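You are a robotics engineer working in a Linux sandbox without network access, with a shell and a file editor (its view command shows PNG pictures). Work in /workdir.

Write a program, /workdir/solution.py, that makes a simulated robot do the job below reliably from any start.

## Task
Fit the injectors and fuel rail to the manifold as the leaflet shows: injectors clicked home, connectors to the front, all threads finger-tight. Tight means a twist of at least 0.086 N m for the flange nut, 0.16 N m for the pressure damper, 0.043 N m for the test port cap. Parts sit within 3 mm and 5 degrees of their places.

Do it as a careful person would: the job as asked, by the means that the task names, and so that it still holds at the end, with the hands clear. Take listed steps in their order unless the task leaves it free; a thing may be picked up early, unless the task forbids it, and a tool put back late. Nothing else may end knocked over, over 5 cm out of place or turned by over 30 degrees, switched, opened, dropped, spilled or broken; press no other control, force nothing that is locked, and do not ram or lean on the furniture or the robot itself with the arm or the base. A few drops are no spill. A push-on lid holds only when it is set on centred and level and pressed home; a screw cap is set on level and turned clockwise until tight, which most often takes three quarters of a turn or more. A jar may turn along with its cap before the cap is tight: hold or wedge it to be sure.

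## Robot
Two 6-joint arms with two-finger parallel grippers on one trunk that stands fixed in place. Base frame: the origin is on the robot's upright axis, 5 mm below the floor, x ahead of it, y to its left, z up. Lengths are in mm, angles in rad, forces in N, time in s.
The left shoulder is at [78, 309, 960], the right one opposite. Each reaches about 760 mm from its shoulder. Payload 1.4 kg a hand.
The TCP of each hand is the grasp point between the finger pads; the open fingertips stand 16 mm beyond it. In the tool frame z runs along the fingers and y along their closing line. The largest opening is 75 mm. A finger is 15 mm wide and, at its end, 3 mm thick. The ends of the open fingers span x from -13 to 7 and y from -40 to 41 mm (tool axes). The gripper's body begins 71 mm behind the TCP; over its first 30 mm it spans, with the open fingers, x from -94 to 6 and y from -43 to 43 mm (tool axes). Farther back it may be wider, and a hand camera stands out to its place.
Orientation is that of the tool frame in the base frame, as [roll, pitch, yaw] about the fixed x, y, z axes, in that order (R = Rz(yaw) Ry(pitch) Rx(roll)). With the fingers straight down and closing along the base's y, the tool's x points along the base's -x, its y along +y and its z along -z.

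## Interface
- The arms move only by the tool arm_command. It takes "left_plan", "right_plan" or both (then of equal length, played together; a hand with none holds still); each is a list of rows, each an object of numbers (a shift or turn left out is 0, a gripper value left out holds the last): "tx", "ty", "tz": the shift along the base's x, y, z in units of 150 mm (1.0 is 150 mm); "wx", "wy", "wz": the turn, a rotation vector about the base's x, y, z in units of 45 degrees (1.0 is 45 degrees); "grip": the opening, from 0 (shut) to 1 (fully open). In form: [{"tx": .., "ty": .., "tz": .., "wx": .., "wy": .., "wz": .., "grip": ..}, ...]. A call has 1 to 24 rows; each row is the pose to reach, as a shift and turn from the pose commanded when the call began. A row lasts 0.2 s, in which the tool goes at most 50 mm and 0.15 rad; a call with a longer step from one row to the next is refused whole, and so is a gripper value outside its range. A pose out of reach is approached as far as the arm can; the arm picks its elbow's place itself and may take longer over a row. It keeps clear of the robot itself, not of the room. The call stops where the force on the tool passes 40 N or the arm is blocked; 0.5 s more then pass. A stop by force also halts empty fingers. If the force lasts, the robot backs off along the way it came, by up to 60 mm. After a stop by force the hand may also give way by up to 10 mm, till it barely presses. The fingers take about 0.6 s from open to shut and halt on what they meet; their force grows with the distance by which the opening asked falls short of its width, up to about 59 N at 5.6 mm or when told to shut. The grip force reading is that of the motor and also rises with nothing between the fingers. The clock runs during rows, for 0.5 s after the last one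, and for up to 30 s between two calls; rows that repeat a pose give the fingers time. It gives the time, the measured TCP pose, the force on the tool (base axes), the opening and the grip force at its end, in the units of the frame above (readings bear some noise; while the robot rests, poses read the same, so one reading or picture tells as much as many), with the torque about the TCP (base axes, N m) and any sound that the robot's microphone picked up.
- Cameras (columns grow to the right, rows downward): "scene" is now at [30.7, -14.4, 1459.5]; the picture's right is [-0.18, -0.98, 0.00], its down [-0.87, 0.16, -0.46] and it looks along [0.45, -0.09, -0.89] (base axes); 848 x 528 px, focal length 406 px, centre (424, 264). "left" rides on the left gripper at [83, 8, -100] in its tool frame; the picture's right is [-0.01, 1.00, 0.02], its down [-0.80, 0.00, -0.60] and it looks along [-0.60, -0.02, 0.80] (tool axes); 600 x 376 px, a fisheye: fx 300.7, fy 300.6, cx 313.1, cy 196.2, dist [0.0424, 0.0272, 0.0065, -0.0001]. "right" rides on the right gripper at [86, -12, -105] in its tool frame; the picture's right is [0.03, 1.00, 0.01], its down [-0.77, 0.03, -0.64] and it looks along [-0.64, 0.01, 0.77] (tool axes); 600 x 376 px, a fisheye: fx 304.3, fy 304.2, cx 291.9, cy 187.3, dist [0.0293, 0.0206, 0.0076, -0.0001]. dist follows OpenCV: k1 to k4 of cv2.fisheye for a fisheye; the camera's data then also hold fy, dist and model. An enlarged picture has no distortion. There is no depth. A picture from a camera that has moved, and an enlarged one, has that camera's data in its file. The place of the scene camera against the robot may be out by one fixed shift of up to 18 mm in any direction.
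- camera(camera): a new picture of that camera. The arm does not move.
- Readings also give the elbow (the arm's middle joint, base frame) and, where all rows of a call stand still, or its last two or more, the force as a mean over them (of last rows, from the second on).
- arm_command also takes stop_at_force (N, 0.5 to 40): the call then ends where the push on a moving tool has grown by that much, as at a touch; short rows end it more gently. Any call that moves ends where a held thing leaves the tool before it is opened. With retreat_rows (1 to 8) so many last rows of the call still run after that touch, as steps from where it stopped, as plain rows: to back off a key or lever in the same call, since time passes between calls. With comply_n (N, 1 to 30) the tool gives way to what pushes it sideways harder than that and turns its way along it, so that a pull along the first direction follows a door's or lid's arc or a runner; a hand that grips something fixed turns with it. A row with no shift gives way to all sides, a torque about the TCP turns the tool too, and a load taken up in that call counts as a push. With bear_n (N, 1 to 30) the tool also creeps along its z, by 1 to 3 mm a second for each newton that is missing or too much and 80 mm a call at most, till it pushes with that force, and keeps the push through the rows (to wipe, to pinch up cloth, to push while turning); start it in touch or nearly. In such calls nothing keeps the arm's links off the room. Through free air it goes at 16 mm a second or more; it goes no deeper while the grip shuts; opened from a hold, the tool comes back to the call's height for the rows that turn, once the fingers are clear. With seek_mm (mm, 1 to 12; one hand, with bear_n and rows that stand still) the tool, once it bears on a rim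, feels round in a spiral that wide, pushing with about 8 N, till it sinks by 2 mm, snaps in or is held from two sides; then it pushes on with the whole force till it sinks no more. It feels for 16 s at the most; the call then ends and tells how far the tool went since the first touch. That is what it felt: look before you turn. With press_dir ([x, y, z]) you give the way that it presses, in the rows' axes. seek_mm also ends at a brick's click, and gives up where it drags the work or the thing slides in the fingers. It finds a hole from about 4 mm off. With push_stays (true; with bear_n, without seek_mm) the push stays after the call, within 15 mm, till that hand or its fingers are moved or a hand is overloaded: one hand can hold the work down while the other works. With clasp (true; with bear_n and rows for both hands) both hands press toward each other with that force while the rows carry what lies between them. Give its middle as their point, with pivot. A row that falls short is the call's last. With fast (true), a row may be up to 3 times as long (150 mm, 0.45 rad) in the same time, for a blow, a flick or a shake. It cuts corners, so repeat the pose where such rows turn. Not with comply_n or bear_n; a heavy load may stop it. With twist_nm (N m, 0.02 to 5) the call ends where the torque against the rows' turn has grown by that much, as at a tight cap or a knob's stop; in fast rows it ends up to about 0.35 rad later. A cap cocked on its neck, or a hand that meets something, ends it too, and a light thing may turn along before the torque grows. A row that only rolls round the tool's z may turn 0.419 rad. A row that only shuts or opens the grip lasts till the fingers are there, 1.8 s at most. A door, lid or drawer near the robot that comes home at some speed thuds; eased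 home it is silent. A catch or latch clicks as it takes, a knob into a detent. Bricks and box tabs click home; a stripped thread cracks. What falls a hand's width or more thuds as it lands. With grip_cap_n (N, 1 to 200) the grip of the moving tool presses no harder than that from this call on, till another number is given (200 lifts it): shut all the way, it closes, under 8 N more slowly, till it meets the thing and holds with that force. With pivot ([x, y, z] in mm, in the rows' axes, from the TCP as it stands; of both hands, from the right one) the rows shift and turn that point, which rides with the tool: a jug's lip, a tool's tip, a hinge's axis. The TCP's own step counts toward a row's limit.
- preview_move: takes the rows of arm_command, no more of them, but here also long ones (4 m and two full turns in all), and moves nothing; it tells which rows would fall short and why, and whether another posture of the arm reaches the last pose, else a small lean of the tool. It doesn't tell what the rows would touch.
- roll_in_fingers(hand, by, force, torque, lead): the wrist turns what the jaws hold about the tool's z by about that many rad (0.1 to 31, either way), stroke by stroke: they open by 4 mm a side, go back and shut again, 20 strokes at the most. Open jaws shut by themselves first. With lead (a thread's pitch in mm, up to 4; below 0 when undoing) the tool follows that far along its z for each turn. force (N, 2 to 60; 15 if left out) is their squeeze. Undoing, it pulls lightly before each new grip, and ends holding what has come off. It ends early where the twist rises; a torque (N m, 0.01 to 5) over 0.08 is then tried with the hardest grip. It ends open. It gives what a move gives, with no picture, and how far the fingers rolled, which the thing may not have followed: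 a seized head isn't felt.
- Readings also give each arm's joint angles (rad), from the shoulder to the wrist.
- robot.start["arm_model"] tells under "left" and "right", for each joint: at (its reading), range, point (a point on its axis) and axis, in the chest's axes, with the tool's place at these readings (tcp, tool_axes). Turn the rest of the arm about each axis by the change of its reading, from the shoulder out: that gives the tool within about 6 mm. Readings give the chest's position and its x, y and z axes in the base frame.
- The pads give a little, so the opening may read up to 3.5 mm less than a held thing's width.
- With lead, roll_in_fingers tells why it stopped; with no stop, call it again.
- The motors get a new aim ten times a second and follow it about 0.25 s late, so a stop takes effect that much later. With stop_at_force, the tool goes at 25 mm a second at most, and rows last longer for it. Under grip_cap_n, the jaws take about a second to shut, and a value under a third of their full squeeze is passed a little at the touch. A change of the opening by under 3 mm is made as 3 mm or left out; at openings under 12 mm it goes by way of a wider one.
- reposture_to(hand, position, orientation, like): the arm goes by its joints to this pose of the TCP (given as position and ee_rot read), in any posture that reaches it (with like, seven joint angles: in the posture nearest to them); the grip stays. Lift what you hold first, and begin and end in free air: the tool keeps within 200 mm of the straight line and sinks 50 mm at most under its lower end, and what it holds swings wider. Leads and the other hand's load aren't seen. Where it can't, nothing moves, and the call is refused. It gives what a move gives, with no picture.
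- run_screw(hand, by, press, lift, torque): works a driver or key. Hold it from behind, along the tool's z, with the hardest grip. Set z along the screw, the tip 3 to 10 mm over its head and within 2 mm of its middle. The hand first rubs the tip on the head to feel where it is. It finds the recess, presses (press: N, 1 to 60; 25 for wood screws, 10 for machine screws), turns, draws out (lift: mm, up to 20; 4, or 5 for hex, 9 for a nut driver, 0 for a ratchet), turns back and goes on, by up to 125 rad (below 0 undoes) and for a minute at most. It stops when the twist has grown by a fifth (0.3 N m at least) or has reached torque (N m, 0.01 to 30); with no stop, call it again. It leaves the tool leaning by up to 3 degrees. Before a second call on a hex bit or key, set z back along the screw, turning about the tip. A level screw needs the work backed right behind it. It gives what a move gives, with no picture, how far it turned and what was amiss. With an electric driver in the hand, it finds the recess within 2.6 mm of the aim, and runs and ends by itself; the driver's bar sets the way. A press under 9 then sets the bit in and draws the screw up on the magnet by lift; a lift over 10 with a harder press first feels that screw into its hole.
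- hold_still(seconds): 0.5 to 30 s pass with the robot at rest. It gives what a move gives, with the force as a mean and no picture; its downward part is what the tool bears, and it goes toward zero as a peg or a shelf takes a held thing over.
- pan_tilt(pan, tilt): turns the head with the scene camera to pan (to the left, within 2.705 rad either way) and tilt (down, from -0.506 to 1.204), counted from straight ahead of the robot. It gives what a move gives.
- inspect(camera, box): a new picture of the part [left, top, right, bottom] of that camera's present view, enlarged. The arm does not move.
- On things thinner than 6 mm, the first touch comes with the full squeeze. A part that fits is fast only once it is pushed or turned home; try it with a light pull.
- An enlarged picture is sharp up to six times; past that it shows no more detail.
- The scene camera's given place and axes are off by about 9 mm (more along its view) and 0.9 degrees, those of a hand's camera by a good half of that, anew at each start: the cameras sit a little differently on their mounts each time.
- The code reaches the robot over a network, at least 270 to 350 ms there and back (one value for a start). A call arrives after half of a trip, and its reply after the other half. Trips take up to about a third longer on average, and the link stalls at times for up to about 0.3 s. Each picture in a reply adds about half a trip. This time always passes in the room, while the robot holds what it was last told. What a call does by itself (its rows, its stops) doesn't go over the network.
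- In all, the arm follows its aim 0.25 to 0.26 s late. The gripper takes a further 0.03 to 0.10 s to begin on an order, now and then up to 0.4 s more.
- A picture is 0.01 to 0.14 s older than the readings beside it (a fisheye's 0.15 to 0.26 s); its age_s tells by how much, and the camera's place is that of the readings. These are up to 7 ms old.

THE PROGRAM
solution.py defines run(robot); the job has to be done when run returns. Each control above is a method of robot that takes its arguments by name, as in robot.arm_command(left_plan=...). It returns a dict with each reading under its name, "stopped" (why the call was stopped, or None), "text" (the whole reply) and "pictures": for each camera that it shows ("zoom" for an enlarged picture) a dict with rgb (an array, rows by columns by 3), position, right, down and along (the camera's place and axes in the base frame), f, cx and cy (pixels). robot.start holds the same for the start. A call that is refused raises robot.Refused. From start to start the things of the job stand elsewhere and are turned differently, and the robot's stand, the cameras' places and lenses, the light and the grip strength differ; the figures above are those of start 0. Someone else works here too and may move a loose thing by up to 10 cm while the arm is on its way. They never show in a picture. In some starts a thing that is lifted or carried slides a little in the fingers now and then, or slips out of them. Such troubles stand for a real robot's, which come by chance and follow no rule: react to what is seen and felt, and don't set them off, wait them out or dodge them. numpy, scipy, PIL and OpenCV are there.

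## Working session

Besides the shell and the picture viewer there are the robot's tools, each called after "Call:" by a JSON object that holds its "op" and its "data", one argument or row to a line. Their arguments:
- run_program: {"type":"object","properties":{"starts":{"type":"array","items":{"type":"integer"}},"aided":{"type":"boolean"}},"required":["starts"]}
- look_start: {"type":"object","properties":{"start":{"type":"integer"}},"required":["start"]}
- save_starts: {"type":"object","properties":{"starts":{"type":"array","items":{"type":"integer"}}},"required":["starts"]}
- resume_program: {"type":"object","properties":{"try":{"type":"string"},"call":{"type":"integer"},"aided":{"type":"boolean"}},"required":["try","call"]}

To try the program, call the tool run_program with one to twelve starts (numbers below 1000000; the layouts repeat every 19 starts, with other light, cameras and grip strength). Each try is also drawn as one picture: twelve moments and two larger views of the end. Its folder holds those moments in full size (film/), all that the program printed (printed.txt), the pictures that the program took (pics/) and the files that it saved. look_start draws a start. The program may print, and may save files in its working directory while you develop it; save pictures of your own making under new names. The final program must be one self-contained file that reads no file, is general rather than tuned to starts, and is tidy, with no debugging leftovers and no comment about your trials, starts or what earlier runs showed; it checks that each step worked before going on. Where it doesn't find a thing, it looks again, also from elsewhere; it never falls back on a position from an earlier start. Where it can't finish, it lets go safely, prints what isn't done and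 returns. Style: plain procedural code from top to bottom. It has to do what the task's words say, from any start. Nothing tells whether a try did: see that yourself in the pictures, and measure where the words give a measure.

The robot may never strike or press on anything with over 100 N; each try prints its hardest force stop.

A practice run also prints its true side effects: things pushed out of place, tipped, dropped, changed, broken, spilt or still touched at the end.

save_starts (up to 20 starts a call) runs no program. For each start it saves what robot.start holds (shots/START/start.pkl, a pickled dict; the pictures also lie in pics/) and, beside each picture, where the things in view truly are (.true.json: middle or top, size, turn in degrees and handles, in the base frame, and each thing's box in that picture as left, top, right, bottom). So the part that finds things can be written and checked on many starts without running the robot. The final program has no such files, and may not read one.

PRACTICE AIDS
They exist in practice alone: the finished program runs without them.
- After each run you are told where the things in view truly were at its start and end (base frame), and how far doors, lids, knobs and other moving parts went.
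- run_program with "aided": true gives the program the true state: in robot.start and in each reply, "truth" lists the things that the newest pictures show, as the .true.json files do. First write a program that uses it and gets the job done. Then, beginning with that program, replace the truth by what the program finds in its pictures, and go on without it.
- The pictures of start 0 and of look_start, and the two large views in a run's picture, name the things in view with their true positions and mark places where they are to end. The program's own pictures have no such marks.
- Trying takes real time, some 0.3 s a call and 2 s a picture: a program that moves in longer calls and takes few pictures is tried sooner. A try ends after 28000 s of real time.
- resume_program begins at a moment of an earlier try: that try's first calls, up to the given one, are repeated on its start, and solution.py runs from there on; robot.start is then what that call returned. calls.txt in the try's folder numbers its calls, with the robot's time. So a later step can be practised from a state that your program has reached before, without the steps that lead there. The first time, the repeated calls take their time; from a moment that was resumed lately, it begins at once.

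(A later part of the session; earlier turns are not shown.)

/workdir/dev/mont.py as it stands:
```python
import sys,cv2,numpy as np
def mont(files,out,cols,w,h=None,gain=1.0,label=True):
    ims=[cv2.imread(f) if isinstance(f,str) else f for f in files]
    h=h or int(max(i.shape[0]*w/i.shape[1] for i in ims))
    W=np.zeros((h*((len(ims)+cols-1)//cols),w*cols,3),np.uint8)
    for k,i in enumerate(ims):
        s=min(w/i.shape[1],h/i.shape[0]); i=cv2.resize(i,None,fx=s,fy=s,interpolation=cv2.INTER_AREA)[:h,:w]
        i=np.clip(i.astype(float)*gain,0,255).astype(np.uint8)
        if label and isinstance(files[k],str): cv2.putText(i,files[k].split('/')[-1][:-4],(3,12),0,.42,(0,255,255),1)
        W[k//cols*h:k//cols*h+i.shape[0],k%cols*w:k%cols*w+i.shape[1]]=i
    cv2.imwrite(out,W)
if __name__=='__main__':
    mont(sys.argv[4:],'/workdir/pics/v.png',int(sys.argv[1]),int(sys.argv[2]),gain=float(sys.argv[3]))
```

```bash
cd /workdir && cat src/65_find.py src/70_plan.py
```

```text
# ---------------------------------------------------------------- finding things

# The colour of each kind and its spread: red less green, blue less green and brightness, as logarithms.
OPPONENTS = np.array([[1, -1, 0], [0, -1, 1], [1 / 3, 1 / 3, 1 / 3]])
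COLOURS = {'injector': ((0.52, -0.52, 4.2), (0.13, 0.2, 0.3)), 'damper': ((0.19, -0.82, 4.5), (0.1, 0.2, 0.35)),
           'cap': ((-0.3, 0.37, 4.25), (0.2, 0.13, 0.4)), 'spacer': ((0.35, -0.32, 3.9), (0.1, 0.12, 0.28)),
           'seal': ((0.03, -0.08, 3.7), (0.08, 0.08, 0.2)), 'nut': ((0.04, -0.1, 4.4), (0.08, 0.08, 0.35))}
PLAN = np.stack(np.meshgrid(np.arange(-195, 330, 3.0), np.arange(-591, 592, 3.0), [0.0], indexing='ij'), -1)[:, :, 0]


def grid_of_frames(xs, ys, yaws):
    x, y, yaw = (v.ravel() for v in np.meshgrid(xs, ys, yaws))
    return frame(np.c_[x, y, 0 * x], rz(yaw))


def means_under(pic, image, frames, points):
    """The mean of an image under the points, for each of the frames that carry them."""
    u, v = np.clip(project(pic, apply(frames, points).reshape(-1, 3)).round(), 0, np.array(image.shape[::-1]) - 1).astype(int).T
    return image[v, u].reshape(len(frames), -1).mean(1)


def plate_guesses(pic):
    """The likeliest poses of the manifold, from its blue plate, in a picture whose pose is given in the base frame."""
    red, blue, _ = np.moveaxis(tones(pic) @ OPPONENTS.T, -1, 0)
    blueness = cv2.GaussianBlur(np.clip(4 * (blue - red - 0.1), 0, 1), (0, 0), 2.5)
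    frames = raised(grid_of_frames(np.arange(200, 700, 12), np.arange(-480, 481, 16), np.arange(-64, 65, 4) * DEG), W.x[2])
    rim = [(-24, y, 7) for y in range(-180, 181, 40)] + [(x, y, 7) for x in (0, 35, 70) for y in (-184, 184)] + [(72, y, 7) for y in (-88, 0, 88)]
    around = [(-60, y, 0) for y in (-150, 0, 150)] + [(x, y, 0) for x in (-24, 70) for y in (-225, 225)] + [(15, y, 18) for y in (-110, 0, 110)]
    frames = frames[np.argsort(means_under(pic, blueness, frames, around) - means_under(pic, blueness, frames, rim))]
    for _ in range(3):
        yield frames[0]
        frames = frames[norm(frames[:, :3, 3] - frames[0, :3, 3], axis=1) > 40]


def find_manifold():
    """Finds the bench frame with the scene camera, which turns about if it has to."""
    for pan in (None, -0.6, 0.6):
        if pan is not None:
            command('pan_tilt', pan=pan, tilt=1.0)
        W.lenses['scene'] = snap('scene')
        W.head = stated_pose(W.lenses['scene'])
        for guess in plate_guesses({**W.lenses['scene'], 'T': W.head}):
            W.x[:4] = *guess[:3, 3], heading(guess[:3, 0])
            if learn(lambda x: eye('scene', x), MANIFOLD, snap('scene', np.array([10, 30, 30.0]), 340), MIDDLE, arm_solids(), 0.4):
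                return
    raise Trouble('the manifold is not to be seen')


def find_leaflet(pic):
    """The pose of the leaflet, from its white margin against the bench."""
    white = tones(pic).min(2)
    sheet = frame(UP * 4, ry(-np.pi / 3))
    T = frame((240, 0, 0))
    for x, y, yaw, insets in ((8, 14, 2.5, (5, 13)), (1.5, 2, 0.5, (3, 7))):
        frames = T @ grid_of_frames(np.arange(-14, 15) * x, np.arange(-16, 17) * y, np.arange(-9, 10) * yaw * DEG)
        margin, beyond = ([p for d in np.multiply(insets, side) for p in [(d, y, 0) for y in np.linspace(-190, 190, 8)]
                           + [(x, s * (210 - d), 0) for x in (20, 60, 100, 140) for s in (-1, 1)]] for side in (1, -1))
        T = frames[np.argmax(means_under(pic, white, frames @ sheet, margin) - means_under(pic, white, frames @ sheet, beyond))]
    return T


def arm_solids():
    """Rough solids around both arms."""
    cube = np.array([(x, y, z) for x in (-1, 1) for y in (-1, 1) for z in (-1, 1)]) * 50
    solids = []
    for hand in SIDE:
        chain = [shoulder(hand) - UP * 60, shoulder(hand), W.reading[hand + '_elbow'], *apply(read_pose(hand), [(-44, 0, -220), (-20, 0, -30)])]
        solids += [hull(apply(inv(bench()), np.r_[a + cube, b + cube])) for a, b in zip(chain, chain[1:])]
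    return solids


def shows(pic, P, solids, margin=4):
    """Which points are to be seen in a picture."""
    seen = inside(pic, project(pic, P), margin) & ((P - pic['T'][:3, 3]) @ pic['T'][:3, 2] > 0)
    seen[seen] = ~hidden(P[seen], pic['T'][:3, 3], solids)
    return seen


def body_points(kind, T):
    radius, height = SIZES[kind]
    a = np.arange(40) * 2.4
    return apply(T, np.c_[0.7 * radius * np.cos(a), 0.7 * radius * np.sin(a), np.linspace(0.15, 0.95, 40) * height])


def rests(kind, fallen):
    """The ways that a part can stand and, if it may have fallen, lie: its axes, and the spread of its turns about them."""
    spin = SPIN[kind]
    lean = 4 if kind == 'injector' else 0.3
    ways = [(rz(yaw * DEG), (lean, lean, spin)) for yaw in {'injector': range(0, 360, 60), 'nut': (0, 30)}.get(kind, [0])]
    if fallen or kind == 'injector':
        tilts = {'nut': [106], 'damper': [76, 101]}.get(kind, [90])
        rolls = (83, 150, 210, 277) if kind == 'injector' else [30]
        ways += [(rz(k * np.pi / 6) @ ry(tilt * DEG) @ rz(roll * DEG), (7, 7, spin)) for k in range(12) for tilt in tilts for roll in rolls]
        ways += [(rx(np.pi), (0.3, 0.3, spin))] * (kind in ('nut', 'cap', 'damper'))
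    return ways


def spots(kind, pic, solids):
    """Points over the bench where a picture has a kind's colour and edges that run all ways, the best first."""
    radius, height = SIZES[kind]
    P = PLAN + UP * min(0.8 * height, 30)
    uv = project(pic, P.reshape(-1, 3)).reshape(*P.shape[:2], 2)
    seen = shows(pic, P.reshape(-1, 3), solids).reshape(P.shape[:2])
    like = np.exp(-0.5 * (((lookup(tones(pic), uv) @ OPPONENTS.T - COLOURS[kind][0]) / COLOURS[kind][1]) ** 2).sum(-1))
    edges = lookup(cv2.GaussianBlur(np.maximum(np.dstack(edge_maps(pic, 1)[::2]) - 0.02, 0), (0, 0), 3), uv)
    near = cv2.GaussianBlur(np.dstack([seen, like, edges]) * seen[..., None], (0, 0), radius / 4)
    score = np.sqrt(near[..., 1] * near[..., 2:].min(-1) / (near[..., 0] + 0.05))
    peaks = (score >= cv2.dilate(score, np.ones((11, 11)))) & (score > 0.045)
    return P[peaks][np.argsort(-score[peaks])][:5]


def identify(kind, pic, spot, solids, fallen):
    """The best fit of a part of a kind in line with a spot, with its score and the share of the part that is in view."""
    shape, (radius, height), eye = SHAPES[kind], SIZES[kind], pic['T'][:3, 3]
    fits = []
    for R, turns in rests(kind, fallen):
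        middle = R @ UP * 0.58 * height
        level = middle[2] - (shape['edges'][:, 0] @ R[2]).min()
        point = spot + (eye - spot) * (level - spot[2]) / (eye[2] - spot[2])
        prior = loose((radius / 2, radius / 2, 0.7), 0) + loose(0, turns, R)
        fits.append((search(shape, frame(point - middle, R), [pic], prior, point, solids, 1), prior, point))
    fits.sort(key=lambda entry: -entry[0].quality * entry[0].count ** 0.3)
    fit = max((search(shape, fit.T, [pic], prior * 0.7, point, solids, 2) for fit, prior, point in fits[:3]), key=lambda fit: fit.quality * fit.count ** 0.3)
    P = body_points(kind, fit.T)
    seen = shows(pic, P, solids)
    fit.kind, fit.share, fit.score, fit.middle = kind, seen.mean(), 0, P.mean(0)
    coloured = P[16:26][seen[16:26]] if kind == 'injector' else P[seen]
    if len(coloured) and fit.count > 15 and vacant(fit.middle):
        colour = OPPONENTS @ np.median(lookup(tones(pic), project(pic, coloured)[None])[0], axis=0)
        fit.score = fit.quality - 0.01 * (((colour - COLOURS[kind][0]) / COLOURS[kind][1]) ** 2).sum()
    DEBUG('identify', fit, pic)
    return fit


def vacant(point):
    """Whether a loose part could have its middle at a point."""
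    return point[0] > PLAN[0, 0, 0] and all((planes @ np.r_[point, 1]).max() > 4 for planes, _, _ in scenery() + STAND)


def missing(kind=None):
    return [part for part in W.parts if part.T is None and kind in (None, part.kind) and all(part is not held for held in W.held.values())]


def search_holders(pic, own):
    """Places the missing parts that stand in the rack or on the rail's stand; own are the robot's solids, which hide things."""
    for kind, place in [('rail', RAIL_STAND)] + [('injector', (x, y, 5)) for x, y in RACK_HOLES]:
        if missing(kind) and all(part.T is None or norm(part.T[:3, 3] - place) > 10 for part in W.parts):
            fits = [search(SHAPES[kind], frame(place, rz(k * np.pi / 3)), [pic], loose((2, 2, 0.7), (1, 1, SPIN[kind])), place + UP * 12, own + scenery(), 1)
                    for k in range(1 if kind == 'rail' else 6)]
            fit = max(fits, key=lambda fit: fit.quality)
            if fit.quality > 0.42 and fit.count > 100:
                missing(kind)[0].T = fit.T


def search_picture(pic, own, fallen):
    """Places the missing parts that a picture plainly shows, and gives the fits that need a closer look."""
    leads = []
    for kind in COLOURS:
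        for spot in spots(kind, pic, own + scenery()) if missing(kind) else []:
            if missing(kind) and vacant(spot):
                fit = identify(kind, pic, spot, own + scenery(), fallen)
                if fit.score > 0.46 and fit.share > 0.7 and fit.T[2, 2] > 0.99 and kind != 'injector':
                    missing(kind)[0].T = fit.T
                elif fit.score > 0.34:
                    leads.append(fit)
    return leads


def next_patch(cells, near):
    """The cells to look at next: a picture's worth, from the one closest to the point near."""
    first = cells[norm(cells - near, axis=1).argmin()]
    middle = cells[norm(cells - first, axis=1) < 190].mean(0)
    return first, cells[norm(cells - middle, axis=1) < max(140, norm(first - middle) + 1)]


def follow_lead(lead, fallen):
    """Has a close look at a doubtful fit, and places the part if it is there."""
    hand = face(body_points(lead.kind, lead.T))
    if hand:
        pic = snap(hand, lead.middle, 70 + SIZES[lead.kind][1])
        fit = identify(lead.kind, pic, lead.middle, own_hand(hand) + scenery(), fallen)
        if fit.score > 0.36 and fit.share > 0.4:
            missing(lead.kind)[0].T = fit.T


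def survey(near, fallen=False):
    """Looks for the missing parts, from near a point outward: with the scene camera, then with the hands' where that does not see."""
    for hand in SIDE:
        park(hand)
    for point in ((-100, 20, 30), (20, 245, 40)):
        if missing('rail') or missing('injector'):
            search_holders(snap('scene', np.array(point), 260), arm_solids())
    cells = PLAN[3::8, ::8].reshape(-1, 3) + UP * 8
    reached = np.min([norm((apply(bench(), cells) - shoulder(hand))[:, :2], axis=1) for hand in SIDE], axis=0) < 750
    cells = cells[reached & (clearance(np.zeros((1, 4)), frame(cells), FIXED) > 6)]
    in_view = shows({**W.lenses['scene'], 'T': eye('scene')}, cells, arm_solids() + scenery(), 12)
    leads = []
    for by_hand, cells in ((False, cells[in_view]), (True, cells[~in_view]), (True, cells[in_view])):
        for _ in range(16):
            while by_hand and leads:
                lead = leads.pop(np.argmax([lead.score for lead in leads]))
                if missing(lead.kind) and vacant(lead.middle):
                    follow_lead(lead, fallen)
            if not missing() or not len(cells):
                break
            first, patch = next_patch(cells, near)
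            camera = face(patch) if by_hand else 'scene'
            cells = cells[norm(cells - first, axis=1) > 40]
            if camera:
                pic, own = snap(camera, patch.mean(0), 300), own_hand(camera) if by_hand else arm_solids()
                leads += search_picture(pic, own, fallen)
                cells = cells[~shows(pic, cells, own + scenery(), 20)]


# ---------------------------------------------------------------- choosing grips

AZIMUTHS = np.arange(36) * 10 * DEG
TILTS = np.r_[-44:-30:6, -24:16:8, 16:65:4] * DEG
TOOL_AXES = rz(AZIMUTHS) @ ry(-TILTS)[:, None] @ DOWN
# The holds of each kind: how far up the part the fingertips end, how far from the fingers' flat edge its axis runs,
# the opening to come with, and what the hold costs. The last ones are for getting a part out of a tight place.
HOLDS = {'seal': [(5, 4.5, 33, 0), (6, 4, 28, 0.4), (8, 3, 28, 2)],
         'injector': [(55.5, 4.5, 27, 0), (55.5, 4.5, 21, 0.3), (63, 4, 22, 2)],
         'spacer': [(11, 4.5, 30, 0), (16, 4, 25, 0.4), (20.5, 2, 25, 2)],
         'nut': [(4, 4.5, 27, 0), (4, 4, 22, 0.4), (6, 2.5, 22, 2)],
         'cap': [(5.5, 4.5, 26, 0), (8, 4, 21, 0.4), (11.5, 2.5, 21, 2)],
         'damper': [(17, 4.5, 51, 0), (25, 4, 44, 0.6), (28.5, 2.5, 43, 2)],
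         'rail': [(18, 4.5 + y, 36, (y / 40) ** 2) for y in range(-50, 51, 10)]}
GRIPPED = {'seal': (16.5, 22.5), 'injector': (10.5, 14.7), 'spacer': (16.3, 19.5), 'nut': (11, 14.8), 'cap': (12.5, 15.5), 'damper': (32.5, 40),
           'rail': (20, 23.5)}  # the openings at which a part is properly held
FORCES = {'seal': 20, 'injector': 200, 'spacer': 40, 'nut': 40, 'cap': 40, 'damper': 200, 'rail': 200}
OFF_FLATS = {'nut': np.resize([0, 0.5, 1.5, 2.5, 1.5, 0.5], 36), 'rail': np.where(np.arange(36) % 18 == 9, 0, np.inf)}  # cost by azimuth
HOVER = {'seal': 8, 'injector': 23, 'spacer': 45, 'rail': 20, 'nut': 14, 'cap': 13, 'damper': 14}  # how far over its place a part is lined up
THREADS = {'nut': (1.25, 0.15), 'cap': (1.0, 0.11), 'damper': (1.5, 0.22)}  # pitch, and the twist that tells of the seat


def grips(kind):
    """The tool's frames in a part's frame, by hold, tilt and azimuth."""
    frames = np.array([frame(-TOOL_AXES @ (7 - edge, 0, PAD[2]), TOOL_AXES) for _, edge, _, _ in HOLDS[kind]])
    frames[..., 2, 3] += np.array(HOLDS[kind])[:, :1, None] - apply(frames, [(7, 0, 16), (-3, 0, 16)])[..., 2].min(-1)
    return frames


def pose_costs(T, kind, width, things, lift):
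    """For each hand, the cost of the poses T, which it comes to along its fingers and lifts straight up from."""
    ways = [(T, width), (raised(T, lift), width), (backed(T, 14), width), (backed(T, 35), width), (T, GRIPPED[kind][0] + 2)]
    lean, tilt = np.arcsin(np.clip(T[..., 2, 1], -1, 1)), np.arccos(np.clip(-T[..., 2, 2], -1, 1))
    cost = np.array([np.max([strain(hand, way) for way, _ in ways[:4]], axis=0) + (0 if hand in W.hands else np.inf) for hand in SIDE])
    cost += np.where(abs(lean) < 0.5, 8 * lean ** 2 + tilt ** 2 + (tilt > 0.93), np.inf)
    for way, opened in ways if things is not None else []:
        reached, room = (cost < np.inf).any(0), np.zeros(cost.shape)
        room[:, reached] = clearance(hand_points(opened), way[reached], things)
        for k, hand in enumerate(SIDE):
            room[k, reached] = np.minimum(room[k, reached], clearance(WRIST, wrist_frame(hand, way[reached]), things))
        cost += np.where(room > -3, np.maximum(0, 1 - room / 4) ** 2 / 2 + np.maximum(0, -room), np.inf)
    return cost


def grip_costs(kind, T, things, lift=25):
    """The costs of holding a part at T among things, by hand, hold, tilt and azimuth."""
    off = OFF_FLATS.get(kind, np.zeros(36))
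    cost = np.zeros((2, len(HOLDS[kind])) + TOOL_AXES.shape[:2]) + off
    for k, (G, (_, _, width, extra)) in enumerate(zip(grips(kind), HOLDS[kind])):
        cost[:, k][..., off < np.inf] += pose_costs(T @ G[:, off < np.inf], kind, width, things, lift) + extra
    return cost


def stroke_costs(kind, seat, things):
    """The costs of clockwise strokes of a third and of half a turn, by the grip that they begin with."""
    cost = (grip_costs(kind, seat, things, 22) - OFF_FLATS.get(kind, 0)) + np.array([0, 0, np.inf])[:, None, None]
    return np.array([np.max([np.roll(cost, k, -1) for k in range(steps + 1)], axis=0) + 18 / steps - 1 for steps in (12, 18)])


def goal_costs(kind, goal, things):
    """The costs of the grips with which a part is fitted."""
    if kind in THREADS:
        return stroke_costs(kind, goal, things).min(0)
    return grip_costs(kind, goal, things, max(22, HOVER[kind] + 8)) + np.array([np.inf if hold[3] >= 2 else 0 for hold in HOLDS[kind]])[:, None, None]


def best_carry(part, source, target, place, onward):
    """The cheapest grip that suits both ends of a carry; onward is the further cost of each turn about its axis that the part may arrive with."""
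    total = np.array([source + np.roll(target, -turn, -1) + onward[turn] for turn in range(36)])
    turn, hand, hold, tilt, azimuth = np.unravel_index(total.argmin(), total.shape)
    return SimpleNamespace(part=part, cost=total.min(), hand=list(SIDE)[hand], grip=grips(part.kind)[hold, tilt, azimuth],
                           width=HOLDS[part.kind][hold][2], place=place @ frame(R=rz(AZIMUTHS[turn])), final=False)


def resting_places(part, things):
    """Where a part can be put down, to be taken again with another grip."""
    if part.kind == 'rail':
        return [frame(RAIL_STAND)]
    if part.kind == 'injector':
        places = [(x, y, 5) for x, y in RACK_HOLES] + [(0, y, INJECTOR_HOME + 1) for y in BOSSES]
        others = [other.T[:3, 3] for other in W.parts if other.kind == 'injector' and other is not part and other.T is not None]
        return [frame(place) for place in places if all(norm(other - place) > 20 for other in others)]
    places = grid_of_frames((-160, -105, -50, 5, 60), np.arange(-440, 441, 40), [0])
    return list(places[clearance(np.array([(0, 0, 0, SIZES[part.kind][0] + 14)]), raised(places, 60), things + (0, 0, 0, 0, 0, 60)) > 4])


def free_turns(kind, place, things):
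    """No cost for each turn about its axis with which a part has room at a place, an infinite one for the others."""
    if kind != 'injector':
        return np.where((AZIMUTHS == 0) | (kind != 'rail'), 0, np.inf)
    return np.where(clearance(np.array([(22, 0, 47, 9.0)]), place @ frame(R=rz(AZIMUTHS)), things) > 2, 0, np.inf)


def plan_carry(part, goal, target, straight=True):
    """The first carry of the cheapest way of a part to its goal, where its grips cost target: straight there, or by a resting place."""
    kind, things = part.kind, obstacles([part])
    source = grip_costs(kind, part.T, things)
    arrival = np.where(straight & ((AZIMUTHS == 0) | (kind not in ('injector', 'rail'))), 0, np.inf)
    best = best_carry(part, source, target, goal, arrival)
    best.final = True
    ending = target if kind == 'injector' else target.min(-1, keepdims=True)

    def by_way_of(place, among):
        there = grip_costs(kind, place, among)
        onward = np.array([(np.roll(there, -turn, -1) + ending).min() for turn in range(36)])
        return best_carry(part, source, there, place, np.minimum(onward, 12) + 1.5 + free_turns(kind, place, things))

    if best.cost > source.min() + target.min() + 1.8:
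        for least, place in sorted(((by_way_of(place, None).cost, place) for place in resting_places(part, things)), key=lambda entry: entry[0])[:14]:
            if least + 0.2 < best.cost:
                best = min(best, by_way_of(place, things), key=lambda carry: carry.cost)
    return best
```

```bash
cd /workdir && cat src/80_handle.py src/85_fit.py dev/dbg.py dev/full.py dev/m_all.py mk.sh lg.sh
```

```text
# ---------------------------------------------------------------- handling a part

def lose(part, where, why):
    part.T, W.lost_at = None, where
    raise Trouble(f'the {part.kind} {why}')


def in_sight(hand, part, T):
    return shares_seen(hand, T[None], body_points(part.kind, part.T), scenery(at=middle_of(part)), 1)[0] > 0.45


def lean_of(T):
    return np.arccos(np.clip(T[2, 2], -1, 1)) / DEG


def look_again(carry):
    """Has a fresh look at a part before it is taken. Tells whether it still stands as the carry was planned for."""
    part, hand, planned = carry.part, carry.hand, carry.part.T @ carry.grip
    if in_sight(hand, part, backed(planned, 35)):
        travel(hand, backed(planned, 35), carry.width)
        take_bearings(hand, middle_of(part))
    else:
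        hand = face(body_points(part.kind, part.T), [hand]) or face(body_points(part.kind, part.T))
    if hand and not locate(hand, part, (5, 5, 0.7), 5 if lean_of(part.T) > 6 else 1.5 if part.kind == 'injector' else 0.4):
        lose(part, middle_of(part), 'is no longer where it was')
    change = gap(planned, part.T @ carry.grip)
    return norm(change[:3]) < 7 and norm(change[3:]) < 6 * DEG


def check_grip(hand):
    part = W.held[hand]
    if opening(hand) < GRIPPED[part.kind][0] - 4:
        W.held[hand] = None
        lose(part, apply(tool(hand), PAD), 'is not between the fingers')


def pick_up(carry):
    part, hand = carry.part, carry.hand
    T = part.T @ carry.grip
    if norm(gap(tool(hand), backed(T, 35))[:3]) > 15:
        travel(hand, backed(T, 35), carry.width)
        take_bearings(hand, middle_of(part))
    if not (glide(hand, backed(T, 12), 2) and glide(hand, T, 1)):
        raise Trouble(f'the hand was stopped short of the {part.kind}')
    if in_sight(hand, part, T) and locate(hand, part, (2, 2, 0.7), 1, 0.25) and norm(gap(tool(hand), part.T @ carry.grip)[:3]) > 2:
        glide(hand, frame((part.T @ carry.grip)[:3, 3], T[:3, :3]), 1)
    set_jaws(hand, 0, FORCES[part.kind])
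    DEBUG('tell', hand, 'shut')
    in_hand = inv(tool(hand)) @ part.T
    axis = in_hand[:3, 2]
    part.in_hand = twist(np.r_[0, 0, 0, np.cross(axis, unit(axis * (1, 0, 1)))], PAD) @ in_hand  # the jaws set it square and centre it
    part.in_hand[1, 3] = 0
    part.T, part.width, W.held[hand] = None, carry.width, part
    check_grip(hand)
    nudge(hand, UP * 25, 3)
    check_grip(hand)


def line_up(hand, place):
    """Brings the held part upright over a place, by sight."""
    part = W.held[hand]
    for k in range(6):
        check_grip(hand)
        take_bearings(hand, place[:3, 3])
        if not locate_in_hand(hand) and part.kind != 'seal':
            raise Trouble(f'the {part.kind} sits badly in the fingers')
        now = held_pose(hand)
        wanted = raised(place if part.kind in ('injector', 'rail') else frame(place[:3, 3], rz(heading(now[:3, 0]))), HOVER[part.kind])
        error = gap(now, wanted)
        DEBUG('hover', error)
        if k == 5 or norm(error[:2]) < 0.6 + 0.1 * k and abs(error[2]) < 3 and norm(error[3:]) < (0.4 if part.kind == 'rail' else 1.2) * DEG:
            return
        glide(hand, wanted @ inv(part.in_hand), 0.7)


def bear(hand, force, way=0, **options):
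    """Pushes down with a force, or pulls up with one below zero, after a free way of so many mm."""
    command('arm_command', **{hand + '_plan': [row(np.zeros(6))] * int(5 + way / 2.6)}, bear_n=abs(force), press_dir=[0, 0, -np.sign(force).item()], **options)
    DEBUG('tell', hand, f'bear {force} {options}')


def lower(hand, place):
    """Lowers the held part to a place, and feels for the way in if it stops short. Tells whether it is down."""
    force = {'seal': 8, 'rail': 10}.get(W.held[hand].kind, 5)
    bear(hand, force, HOVER[W.held[hand].kind])
    if held_pose(hand)[2, 3] > place[2, 3] + 1.8:
        bear(hand, force + 1, seek_mm=3)
    check_grip(hand)
    return held_pose(hand)[2, 3] < place[2, 3] + 2.5


def start_thread(hand, seat):
    """Sets the held part on its thread and gives it a first turn. Tells whether it holds against a light pull."""
    bear(hand, 4, 12)
    if held_pose(hand)[2, 3] > seat[2, 3] + HOVER[W.held[hand].kind] - 5.5:
        bear(hand, 4, seek_mm=2)
    start = tool(hand)
    stroke(hand, start, seat, -120 * DEG, bear_n=3, press_dir=[0, 0, -1])
    DEBUG('tell', hand, 'first stroke')
    before = tool(hand)
    bear(hand, -3)
    check_grip(hand)
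    if tool(hand)[2, 3] < before[2, 3] + 2.5:
        return True
    glide(hand, raised(before, 12), 3)
    stroke(hand, tool(hand), seat, wrap(heading(start[:3, 1]) - heading(before[:3, 1])))
    return False


def stroke(hand, start, seat, angle, rise=0.0, step=0.13, **options):
    """Turns a hand from the pose start about the upright through a seat. Tells whether nothing stopped it."""
    shares = np.linspace(0, 1, int(np.ceil(abs(angle) / step - 0.2)) + 1)[1:]
    return follow(hand, [joints_for(hand, twist(np.r_[0, 0, rise, 0, 0, angle] * share, seat[:3, 3]) @ start) for share in shares], **options)


def set_down(hand, place, threaded=False):
    part = W.held[hand]
    travel(hand, raised(place @ inv(part.in_hand), HOVER[part.kind] + 8))
    for _ in range(3):
        line_up(hand, place)
        if start_thread(hand, place) if threaded else lower(hand, place):
            return
        glide(hand, raised(tool(hand), place[2, 3] + HOVER[part.kind] - held_pose(hand)[2, 3]), 2)
    raise Trouble(f'the {part.kind} does not go into its place')


def let_go(hand, place):
    """Opens a hand, draws it up and sees how the part stands."""
    part, T = W.held[hand], held_pose(hand)
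    part.T, W.held[hand] = frame((*place[:2, 3], max(place[2, 3], T[2, 3])), rz(heading(T[:3, 0]))), None
    set_jaws(hand, part.width)
    glide(hand, raised(part.T @ inv(part.in_hand), 22), 4)
    look_over(hand, part)


def look_over(hand, part):
    take_bearings(hand, middle_of(part))
    on_bench = part.T[2, 3] < 3
    if not locate(hand, part, (2, 2, 0.7 if on_bench else 2), 0.4 if on_bench else 5 if part.kind == 'seal' else 2, 0.5):
        lose(part, middle_of(part), 'did not stay where it was put')
    DEBUG('check', part)


def put_aside(hand):
    """Puts the held part down at a resting place near by."""
    part, things = W.held[hand], obstacles()
    places = resting_places(part, things)
    poses = np.array(places)[:, None] @ frame(R=rz(AZIMUTHS))
    cost = pose_costs(poses @ inv(part.in_hand), part.kind, part.width, things, HOVER[part.kind] + 8)[list(SIDE).index(hand)]
    cost += [free_turns(part.kind, place, things) for place in places] + norm(poses[..., :3, 3] - tool(hand)[:3, 3], axis=-1) / 300
    if cost.min() == np.inf:
        raise Trouble(f'there is nowhere to put the {part.kind}')
    place = poses[np.unravel_index(cost.argmin(), cost.shape)]
    set_down(hand, place)
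    let_go(hand, place)


# ---------------------------------------------------------------- the steps of the job

def bring(kind, goal, parts, straight=True):
    """Takes the handiest of some parts to a goal, or only out into the open, and gives the carry that did it."""
    for _ in range(8):
        there = [part for part in parts if norm(part.T[:2, 3] - goal[:2, 3]) < 25]
        target = goal_costs(kind, goal, obstacles(parts))
        carry = min((plan_carry(part, goal, target, straight) for part in there or parts), key=lambda carry: carry.cost)
        DEBUG('carry', carry)
        if carry.cost == np.inf:
            raise Trouble(f'there is no grip for the {kind}')
        if look_again(carry):
            pick_up(carry)
            W.clicks = 0
            set_down(carry.hand, carry.place, carry.final and kind in THREADS)
            if not carry.final:
                let_go(carry.hand, carry.place)
            if carry.final or not straight:
                return carry
        parts = [carry.part]
    raise Trouble(f'the {kind} did not get to its place')


def click_home(hand):
    for force in (14, 20, 26, 30, 30):
        if not W.clicks:
            bear(hand, force)
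    if not W.clicks:
        raise Trouble('the injector did not click')


def press_flat(carry, goal):
    """Presses on the rim of a seal with both fingertips, for as long as it sits askew."""
    part, hand = carry.part, carry.hand
    for _ in range(2):
        if norm(part.T[:2, 3] - goal[:2, 3]) < 3 and (lean_of(part.T) > 3 or part.T[2, 3] > goal[2, 3] + 1.3):
            over = raised(carry.place @ carry.grip, 14)
            set_jaws(hand, 14)
            glide(hand, over, 0.8)
            bear(hand, 12, 8)
            glide(hand, raised(over, 8), 4)
            set_jaws(hand, carry.width)
            look_over(hand, part)


def fit_part(kind, goal):
    """Fits a part of a kind, and gives it."""
    if missing(kind):
        survey(W.lost_at, True)
    parts = [part for part in W.parts if part.kind == kind and part.T is not None and not part.home]
    if not parts:
        raise Trouble(f'no {kind} is to be found')
    carry = bring(kind, goal, parts)
    part = carry.part
    if kind == 'injector':
        click_home(carry.hand)
    bear(carry.hand, 1)
    let_go(carry.hand, goal)
    if kind == 'seal':
        press_flat(carry, goal)
    if kind not in THREADS and (norm(part.T[:3, 3] - goal[:3, 3]) > 3 or lean_of(part.T) > 5):
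        raise Trouble(f'the {kind} does not sit right')
    part.home = True
    return part


def fetch_early(part, goal):
    """Brings a part out into the open if the assembly would stand in the way of taking it later."""
    if part.T is None:
        survey(W.lost_at, True)
    if part.T is not None:
        assembly = [SimpleNamespace(kind=kind, T=T) for kind, T in JOB[:[kind for kind, _ in JOB].index(part.kind)]]
        now, later = (grip_costs(part.kind, part.T, obstacles([part], also)).min() for also in ([], assembly))
        if later > now + 1.5:
            bring(part.kind, goal, [part], False)


def tighten(part, seat):
    """Runs a started part down its thread, stroke by stroke, till it no longer follows the fingers."""
    kind, (pitch, limit) = part.kind, THREADS[part.kind]
    costs = stroke_costs(kind, seat, obstacles([part]))
    long, side, hold, tilt, azimuth = np.unravel_index(costs.argmin(), costs.shape)
    hand, grip, width, span = list(SIDE)[side], grips(kind)[hold, tilt, azimuth], HOLDS[kind][hold][2], (120 + 60 * long) * DEG

    def pose(angle):
        return frame((*seat[:2, 3], max(seat[2, 3], part.T[2, 3])), rz(-angle)) @ grip

    def reached():
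        return span / 2 - wrap(heading(tool(hand)[:3, 1]) - heading(pose(span / 2)[:3, 1]))

    travel(hand, raised(pose(0), 20), width)
    stops = 0
    for count in range(40):
        if count % 3 == 0 or stops:
            take_bearings(hand, seat[:3, 3])
            part.T = frame((*seat[:2, 3], part.T[2, 3]), rz(heading(part.T[:3, 0])))
            if not locate(hand, part, (0.15, 0.15, 2), 0.2):
                raise Trouble(f'the {kind} is not to be seen on its thread')
            DEBUG('check', part)
        begin = wrap(AZIMUTHS[azimuth] - heading(part.T[:3, 0]) - 22 * DEG, 60 * DEG) + 22 * DEG if kind == 'nut' else 0
        glide(hand, pose(begin), 1.2)
        set_jaws(hand, 0, FORCES[kind])
        if opening(hand) < GRIPPED[kind][0]:
            raise Trouble(f'the fingers missed the {kind}')
        begin = reached()
        stopped = not stroke(hand, pose(begin), seat, begin - span, (begin - span) * pitch / (2 * np.pi), twist_nm=limit)
        turned = reached() - begin
        DEBUG('tell', hand, f'stroke {count} from {begin / DEG:.0f} turned {turned / DEG:.0f}')
        part.T = twist(np.r_[0, 0, -turned * pitch / (2 * np.pi), 0, 0, -turned], seat[:3, 3]) @ part.T
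        if stopped and part.T[2, 3] > seat[2, 3] + 2:
            stopped, limit = False, 1.15 * limit
        stops = (stops + 1 if turned < 35 * DEG else 1) if stopped else 0
        if stops >= 2:  # the wrist eases back after a stop on twist, so the last turn is made without one
            stroke(hand, tool(hand), seat, -25 * DEG, step=0.07)
            DEBUG('tell', hand, 'finish')
        set_jaws(hand, width)
        if stops >= 2:
            glide(hand, raised(tool(hand), 25), 5)
            return
        stroke(hand, pose(reached()), seat, reached())
    raise Trouble(f'the {kind} does not get tight')


def free_hands():
    """After a trouble, puts down what the hands hold."""
    for hand in SIDE:
        if W.held[hand]:
            check_grip(hand)
            put_aside(hand)
        elif W.reading[hand + '_grip_force'] > 3:
            set_jaws(hand, opening(hand) + 10)


def insist(step, *arguments):
    """Does a step, anew after each trouble."""
    for _ in range(8):
        try:
            free_hands()
            return step(*arguments)
        except Trouble as trouble:
            print('Trouble:', trouble)
            DEBUG('trouble', trouble)
    raise Trouble('a step went wrong too often')


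def get_ready(robot):
    """Finds the bench, learns the arms' errors and looks for the parts."""
    W.robot, W.reading, W.lenses = robot, robot.start, dict(robot.start['pictures'])
    W.head = stated_pose(W.lenses['scene'])
    W.mounts = {hand: inv(read_pose(hand)) @ stated_pose(W.lenses[hand]) for hand in SIDE}
    W.x, W.P = np.r_[450, 0, 743, np.zeros(7), ARM_MEAN, ARM_MEAN], np.diag(STATE_SPREAD ** 2)
    W.parts = [SimpleNamespace(kind=kind, T=None, home=False) for kind, _ in JOB]
    W.held, W.slack, W.clicks = dict.fromkeys(SIDE), dict.fromkeys(SIDE, 0), 0
    W.leaflet, W.lost_at, W.random = frame((240, 0, 0)), MIDDLE, np.random.default_rng(0)
    for hand in SIDE:
        park(hand)
    find_manifold()
    W.leaflet = find_leaflet({**W.lenses['scene'], 'T': eye('scene')})
    W.hands = [hand for hand in SIDE if calibrate(hand)]
    if not W.hands:
        raise Trouble('neither hand gets a view of the manifold')
    survey(MIDDLE)


# ---------------------------------------------------------------- development only
import pickle, time, os
np.set_printoptions(precision=2, suppress=True, linewidth=200)
D = SimpleNamespace(seen={}, n=0, calls=0, pics=[], t0=time.time())
VERBOSE = False
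def deg(x): return np.r_[x[:3], np.degrees(x[3:])]
def overlay(name, pic, shape, solids=()):
    im = np.ascontiguousarray(np.clip(pic['rgb'][:, :, ::-1] * 1.4, 0, 255).astype(np.uint8))
    P = outline(shape, pic, solids, 5)[0]
    if len(P):
        for u, v in project(pic, P): im[int(round(v)), int(round(u))] = (0, 255, 0)
    D.n += 1
    cv2.imwrite(f'o{D.n:03d}_{name}.jpg', im, [cv2.IMWRITE_JPEG_QUALITY, 92])
def truth_of(part, T=None):
    """nearest true thing of that kind, in my bench frame corrected by the true one"""
    if getattr(D, 'M', None) is None: return ''
    T = part.T if T is None else T
    ts = [(apply(inv(D.M), t['centre']), t) for t in getattr(D, 'truth', []) if KINDS.get(t['name']) == part.kind]
    if not ts: return ''
    p, t = min(ts, key=lambda e: norm(e[0] - middle_of(part, T)))
    return f"TRUE {p[:2]} foot {t['foot_top_z'][0] - D.M[2, 3]:.0f} yaw {wrap(t['yaw'] - heading(D.M[:3, 0]) / DEG, 360):.0f}"
def DEBUG(what, fit, *a):
    if what == 'learn':
        if norm(fit.x) > 4.5 or not a[1] or VERBOSE: print(f'  [{D.calls}] learn q={fit.quality:.2f} n={fit.count} |x|={norm(fit.x):.1f}', deg(untwist(fit.T, a[0])), 'sd', np.sqrt(np.diag(fit.spread))[:3], '' if a[1] else 'REJECTED')
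    elif what == 'locate':
        overlay('locate_' + a[0].kind, a[1], moved(SHAPES[a[0].kind], fit.T))
        print(f'  [{D.calls}] locate {a[0].kind} o{D.n} q={fit.quality:.2f} n={fit.count}', deg(gap(a[0].T, fit.T)), fit.T[:3, 3])
    elif what == 'held':
        hand = [h for h in SIDE if W.held[h] is a[0]][0]
        overlay('held_' + a[0].kind, a[1], moved(a[2], fit.T))
        print(f'  [{D.calls}] held {a[0].kind} o{D.n} q={a[3][0].quality:.2f}/{a[3][1].quality:.2f} n={fit.count}', deg(gap(a[0].in_hand, inv(tool(hand)) @ fit.T)), 'w', opening(hand), 'SLID' if fit is a[3][1] else '')
    elif what == 'identify':
        if fit.score > 0.3:
            if not os.environ.get('OFFLINE'): overlay('identify_' + fit.kind, a[0], moved(SHAPES[fit.kind], fit.T))
            print(f'  [{D.calls}] identify {fit.kind} o{D.n} score={fit.score:.2f} q={fit.quality:.2f} share={fit.share:.2f}', fit.T[:3, 3], 'axis', fit.T[:3, 2])
    elif what == 'tell': tell(fit, a[0])
    elif what == 'hover': say('hover err', deg(fit))
    elif what == 'check': say('CHECK', fit.kind, fit.T[:3, 3], 'tilt', np.degrees(fit.T[:2, 2]), 'yaw', round(np.degrees(heading(fit.T[:3, 0])), 1), truth_of(fit))
    elif what == 'carry':
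        T0, T1 = fit.part.T @ fit.grip, fit.place @ fit.grip
        say('PLAN', fit.part.kind, fit.part.T[:3, 3], '->', fit.place[:3, 3], fit.hand, f'cost {fit.cost:.2f} width {fit.width} tilts {180 - lean_of(T0):.0f} {180 - lean_of(T1):.0f} az {heading(T0[:3, 1]) / DEG - 90:.0f} {heading(T1[:3, 1]) / DEG - 90:.0f}', 'final' if fit.final else 'RELAY', 'real', round(time.time() - D.t0))
    elif what == 'trouble':
        import traceback; say('TROUBLE', fit, [f'{f.name}:{f.lineno}' for f in traceback.extract_tb(fit.__traceback__)][1:]); D.troubles.append(f'{D.calls}: {fit}')
D.troubles = []
def say(*a): print(f'[{D.calls}]', *a)
class Counting:
    def __init__(self, robot): self.robot, self.start, self.Refused = robot, robot.start, getattr(robot, 'Refused', KeyError)
    def __getattr__(self, name):
        def call(**k):
            D.calls += 1
            r = getattr(self.robot, name)(**k)
            if 'truth' in r:
                D.truth = r['truth']
                for t in D.truth: D.seen[t['name'], tuple(np.round(t['centre']))] = t
            if r.get('stopped'): say('stopped:', r['stopped'])
            extra = [l for l in r['text'].split('\n') if not l.startswith(('time', 'left', 'right', 'chest', 'head', 'truth', 'pictures', 'stopped', 'stops so far'))]
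            extra = [l for l in extra if l.strip()]
            if extra and name not in ('camera', 'inspect'): say('  text:', ' | '.join(extra)[:400])
            return r
        return call
def checkpoint(name):
    state = {k: v for k, v in vars(W).items() if k != 'robot'}
    state['true_M'] = getattr(D, 'M', None); state['lenses'] = {c: {k: v for k, v in p.items() if isinstance(k, str) and k != 'tones'} for c, p in W.lenses.items()}
    pickle.dump((state, D.calls, D.n), open(f'ck_{name}.pkl', 'wb')); say('CHECKPOINT', name, 'real', round(time.time() - D.t0))
def restore(robot, path):
    state, D.calls, D.n = pickle.load(open(path, 'rb'))
    W.slack = {'left': 0, 'right': 0}; W.leaflet = frame((300, 0, 0)); W.clicks = 0; W.lost_at = MIDDLE; vars(W).update(state); W.robot = Counting(robot); D.M = state.get('true_M')
    if len(W.x) == 82:
        keep = np.r_[0:46, 48:84]; x, P = np.zeros(86), np.diag(STATE_SPREAD ** 2); x[keep] = W.x; P[np.ix_(keep, keep)] = W.P; W.x, W.P = x, P
def tell(hand, label=''):
    r = W.reading; T = tool(hand)
    say(label, 'pad', apply(T, PAD), 'F', bench()[:3, :3].T @ r[hand + '_ft_force'], 'tq', np.array(r[hand + '_ft_torque']), 'w', opening(hand), 'g', r[hand + '_grip_force'],
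        *(['part', (T @ W.held[hand].in_hand)[:3, 3], 'axis', np.degrees((T @ W.held[hand].in_hand)[:2, 2])] if W.held[hand] else []))
KINDS = {'injector seal': 'seal', 'rail spacer': 'spacer', 'flange nut': 'nut', 'test port cap': 'cap', 'pressure damper': 'damper', 'orange injector': 'injector', 'fuel rail': 'rail'}
def true_bench(truth):
    rail = [t for t in truth if t['name'] == 'fuel rail'][0]
    A = rz(np.radians(rail['yaw'] + 90)); O = np.array(rail['centre'], float); O[2] = rail['foot_top_z'][0] - 5
    return frame(O + A @ [86.6, -5.2, 0], A)
def true_parts(truth, M):
    parts = []
    for t in truth:
        if t['name'] in KINDS:
            kind = KINDS[t['name']]; p = apply(inv(M), t['centre']); yaw = np.radians(t['yaw']) - heading(M[:3, 0])
            T = frame((*p[:2], 0), rz(yaw + (np.pi / 6 if kind == 'nut' else 0)))
            if kind == 'rail': T = frame(RAIL_STAND)
            if kind == 'injector':
                R = rz(yaw - np.pi / 2); T = frame(np.r_[p[:2], 4.5] - R @ [8, 0, 0], R)
            parts.append(SimpleNamespace(kind=kind, T=T, in_hand=None, home=False))
    return parts
def begin_aided(robot):
    W.robot, W.reading = Counting(robot), robot.start
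    W.lenses = robot.start['pictures']; W.head = stated_pose(W.lenses['scene'])
    W.mounts = {hand: inv(read_pose(hand)) @ stated_pose(W.lenses[hand]) for hand in SIDE}
    W.held = {hand: None for hand in SIDE}; W.slack = {'left': 0, 'right': 0}
    M = D.M = true_bench(robot.start['truth'])
    W.x = np.r_[M[:3, 3], heading(M[:3, 0]), np.zeros(6), ARM_MEAN, ARM_MEAN]; W.P = np.diag(STATE_SPREAD ** 2)
    W.parts = true_parts(robot.start['truth'], M)
    for hand in SIDE: park(hand)
    learn(lambda x: eye('scene', x), MANIFOLD, snap('scene', np.array([10, 30, 30.]), 340), np.array([40, 0, 40.]), [])
    snap('scene')
    W.parts = true_parts(D.truth, M)
    for hand in SIDE: calibrate(hand)
    if VERBOSE: show_state(M)
def show_state(M=None):
    sd = np.sqrt(np.diag(W.P))
    say('bench', W.x[:3], np.degrees(W.x[3]), 'sd', sd[:3], *(['true', M[:3, 3], np.degrees(heading(M[:3, 0]))] if M is not None else []))
    for hand in SIDE:
        b = W.x[BLOCK[hand]][:36].reshape(6, 6)
        say(hand, 'off', np.degrees(b[0]), 'slope', np.degrees(b[1]), 'sag', np.degrees(b[2]) * 1000, 'mount', deg(b[4]), 'foot', deg(b[5]), 'stretch', W.x[BLOCK[hand]][36:])


def run(robot):
    import traceback
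    try: main(robot)
    except Exception as e: say('FAILED', repr(e), [f'{f.name}:{f.lineno}' for f in traceback.extract_tb(e.__traceback__)][1:])
    checkpoint('end'); say('RESULT real', round(time.time() - D.t0), 'cpu', round(time.process_time()), 'robot', W.reading['time'], 'troubles', D.troubles)
    open('log.txt', 'w').write(''.join(D.log))
D.log = []
import builtins
def print(*a, **k):
    if os.environ.get('OFFLINE'): return builtins.print(*a, **k)
    line = ' '.join(map(str, a)); D.log.append(line + '\n'); open('log.txt', 'w').write(''.join(D.log))
    if 'FAILED' in line or 'RESULT' in line: builtins.print(line)
def job(first=0, last=99):
    for k, (kind, goal) in enumerate(JOB):
        if k < first or k > last: continue
        if k > first: checkpoint(f'{k:02d}')
        if k == 4:
            for part in W.parts:
                if part.kind not in ('seal', 'injector', 'rail'): insist(fetch_early, part, dict(JOB)[part.kind])
        part = insist(fit_part, kind, goal)
        if kind in THREADS: insist(tighten, part, goal)
    for hand in SIDE: park(hand)
    pic = snap('scene', np.array([0, 0, 90.]), 280); cv2.imwrite('s_end.jpg', np.clip(pic['rgb'][:, :, ::-1] * 1.4, 0, 255).astype(np.uint8))
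    for part in W.parts:
        if part.home: DEBUG('check', part)
def start(robot):
    D.M = true_bench(robot.start['truth']) if 'truth' in robot.start else None
    get_ready(Counting(robot)); show_state(D.M)
    say('HANDS', W.hands)
    for part in W.parts: say(part.kind, *([part.T[:3, 3], round(lean_of(part.T)), truth_of(part)] if part.T is not None else ['MISSING']))
    checkpoint('00')
def main(robot):
    start(robot); job()
#!/bin/bash
# development build: src + debugging helpers + the given experiment files
cd /workdir && cat src/[1-8]*.py dev/dbg.py "$@" > solution.py && python -m py_compile solution.py && wc -l solution.py
#!/bin/bash
# lg.sh run from to [grep -v pattern]
awk -v a=$2 -v b=$3 '{ if (match($0,/\[[0-9]+\]/)) n=substr($0,RSTART+1,RLENGTH-2)+0; if (n>=a && n<=b) print }' runs/$1/log.txt | grep -v "stops so far" | grep -Ev "${4:-zzzz}" | sed -E 's/ +/ /g; s/\[ /[/g; s/ \]/]/g; s/ tq \[[^]]*\]//; s/; the commanded pose is now the measured one//; s/([0-9]\.[0-9])[0-9]+([] ])/\1\2/g' | cut -c1-190
```

View /workdir/start0/pics/000_scene.png

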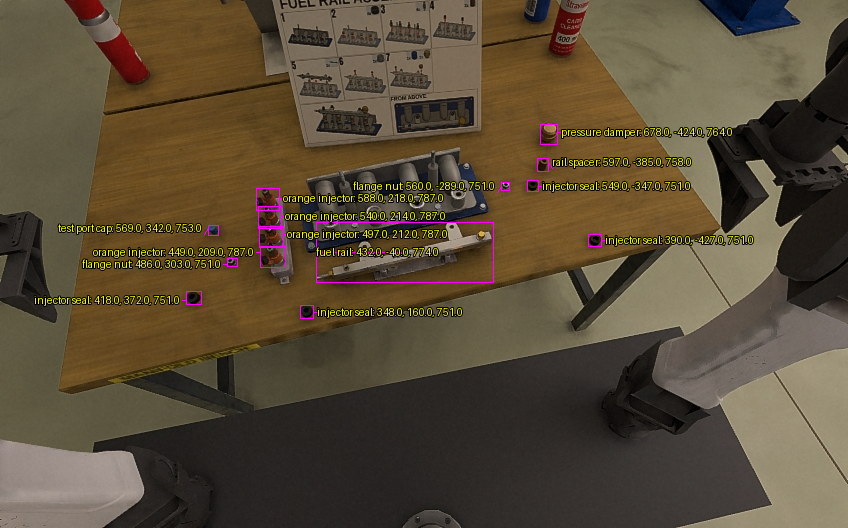

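```bash
cd /workdir && ls runs | tail -20; ls runs/035_start4 | head -50; ls runs/035_start4 | wc -l; ls runs/035_start4/pics | head; cat dev/lib.py dev/q3.py; ls data | head -80
```

```text
022_start16
022_start17
022_start18
023_start4
024_start4
025_start4
026_start4
027_start4
028_start4
029_start4
030_start4
031_start4
032_start4
033_start13
034_start13
035_start3
035_start4
036_start3
037_start3
038_start3
calls.txt
ck_00.pkl
ck_01.pkl
ck_02.pkl
ck_03.pkl
ck_04.pkl
ck_05.pkl
ck_06.pkl
ck_07.pkl
ck_08.pkl
ck_09.pkl
ck_10.pkl
ck_11.pkl
ck_12.pkl
ck_13.pkl
ck_14.pkl
ck_end.pkl
film
film.png
log.txt
o001_identify_damper.jpg
o002_identify_spacer.jpg
o003_identify_seal.jpg
o004_identify_seal.jpg
o005_identify_seal.jpg
o006_identify_seal.jpg
o007_identify_nut.jpg
o008_identify_cap.jpg
o009_identify_nut.jpg
o010_identify_spacer.jpg
o011_locate_seal.jpg
o012_locate_seal.jpg
o013_held_seal.jpg
o014_held_seal.jpg
o015_held_seal.jpg
o016_locate_seal.jpg
o017_locate_seal.jpg
o018_locate_seal.jpg
o019_held_seal.jpg
o020_held_seal.jpg
o021_held_seal.jpg
o022_held_seal.jpg
o023_held_seal.jpg
o024_held_seal.jpg
o025_locate_seal.jpg
o026_locate_seal.jpg
o027_locate_seal.jpg
o028_locate_seal.jpg
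o029_held_seal.jpg
o030_held_seal.jpg
169
000_left.json
000_left.png
000_right.json
000_right.png
000_scene.json
000_scene.png
004_scene.json
004_scene.png
005_zoom.json
005_zoom.png
import os; os.environ["OFFLINE"]="1"
import glob,json
for f in sorted(glob.glob('/workdir/src/[1-8]*.py'))+['/workdir/dev/dbg.py']: exec(compile(open(f).read(),f,'exec'))
import sys; sys.path.insert(0,'/workdir/dev')
from mont import mont
def loadpic(path):
    c=json.load(open(path[:-4]+'.json')); c['rgb']=cv2.imread(path)[:,:,::-1].copy(); c['T']=stated_pose(c); return c
def drawn(pic,shape,solids=(),gain=1.4,spacing=5,im=None,col=(0,255,0)):
    if im is None: im=np.ascontiguousarray(np.clip(pic['rgb'][:,:,::-1]*float(gain),0,255).astype(np.uint8))
    P=outline(shape,pic,solids,spacing)[0]
    if len(P):
        for u,v in project(pic,P): im[int(round(v)),int(round(u))]=col
    return im
def survey_data(n):
    restore(SimpleNamespace(start=None),f'/workdir/data/cal{n}.pkl')
    d=pickle.load(open(f'/workdir/data/survey{n}.pkl','rb'))
    for p in d['pics']: p['rgb']=cv2.imdecode(p.pop('jpg'),1)
    return d
exec(open('/workdir/dev/lib.py').read())
def DEBUG(*a): pass
def setup(n): return restore(SimpleNamespace(start=None),f'/workdir/data/lay{n}.pkl')
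def go(kind,goal,parts,straight=True):
    out=[]
    for k in range(4):
        target=goal_costs(kind,goal,obstacles(parts))
        c=min([plan_carry(p,goal,target,straight) for p in parts],key=lambda o:o.cost); part=c.part; parts=[part]
        out.append(f"{c.hand[0]}{c.width}/{180-lean_of(part.T@c.grip):.0f}" + ('' if c.final else f"@{c.place[0,3]:.0f},{c.place[1,3]:.0f}"))
        if k==0: out.insert(0,f"{kind[:3]}[{c.cost:.1f}]")
        if c.cost==np.inf: out.append(f'FAIL{part.T[:2,3]} target {target.min():.1f}'); part.T=goal if straight else frame((-160,300,0)); break
        part.T=c.place
        if c.final or not straight: break
    part.home=straight; print(' '.join(out),end=' | ',flush=True)
if __name__=='__main__':
  for n in map(int,sys.argv[1:]):
    setup(n); print(n,end=': '); t0=time.time()
    print('src',[(p.kind[:3],round(c,1)) for p in W.parts for c in [float(grip_costs(p.kind,p.T,obstacles([p])).min())] if c>2.5])
    for k,(kind,goal) in enumerate(JOB):
        if k==4:
            for part in W.parts:
                if part.kind in ('seal','injector','rail'): continue
                assembly=[SimpleNamespace(kind=a,T=T) for a,T in JOB[:[a for a,_ in JOB].index(part.kind)]]
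                now,later=(grip_costs(part.kind,part.T,obstacles([part],also)).min() for also in ([],assembly))
                if later>now+1.5: print('early',end=' '); go(part.kind,dict(JOB)[part.kind],[part],False)
        go(kind,goal,[p for p in W.parts if p.kind==kind and not p.home])
    print(round(time.time()-t0),'s')
cal0.pkl
cal1.pkl
cal10.pkl
cal11.pkl
cal12.pkl
cal13.pkl
cal14.pkl
cal15.pkl
cal16.pkl
cal17.pkl
cal18.pkl
cal2.pkl
cal3.pkl
cal4.pkl
cal5.pkl
cal6.pkl
cal7.pkl
cal8.pkl
cal9.pkl
colours.pkl
lay0.pkl
lay1.pkl
lay10.pkl
lay11.pkl
lay12.pkl
lay13.pkl
lay14.pkl
lay15.pkl
lay16.pkl
lay17.pkl
lay18.pkl
lay2.pkl
lay3.pkl
lay4.pkl
lay5.pkl
lay6.pkl
lay7.pkl
lay8.pkl
lay9.pkl
survey0.pkl
survey1.pkl
survey10.pkl
survey11.pkl
survey12.pkl
survey13.pkl
survey14.pkl
survey15.pkl
survey16.pkl
survey17.pkl
survey18.pkl
survey2.pkl
survey3.pkl
survey4.pkl
survey5.pkl
survey6.pkl
survey7.pkl
survey8.pkl
survey9.pkl
```

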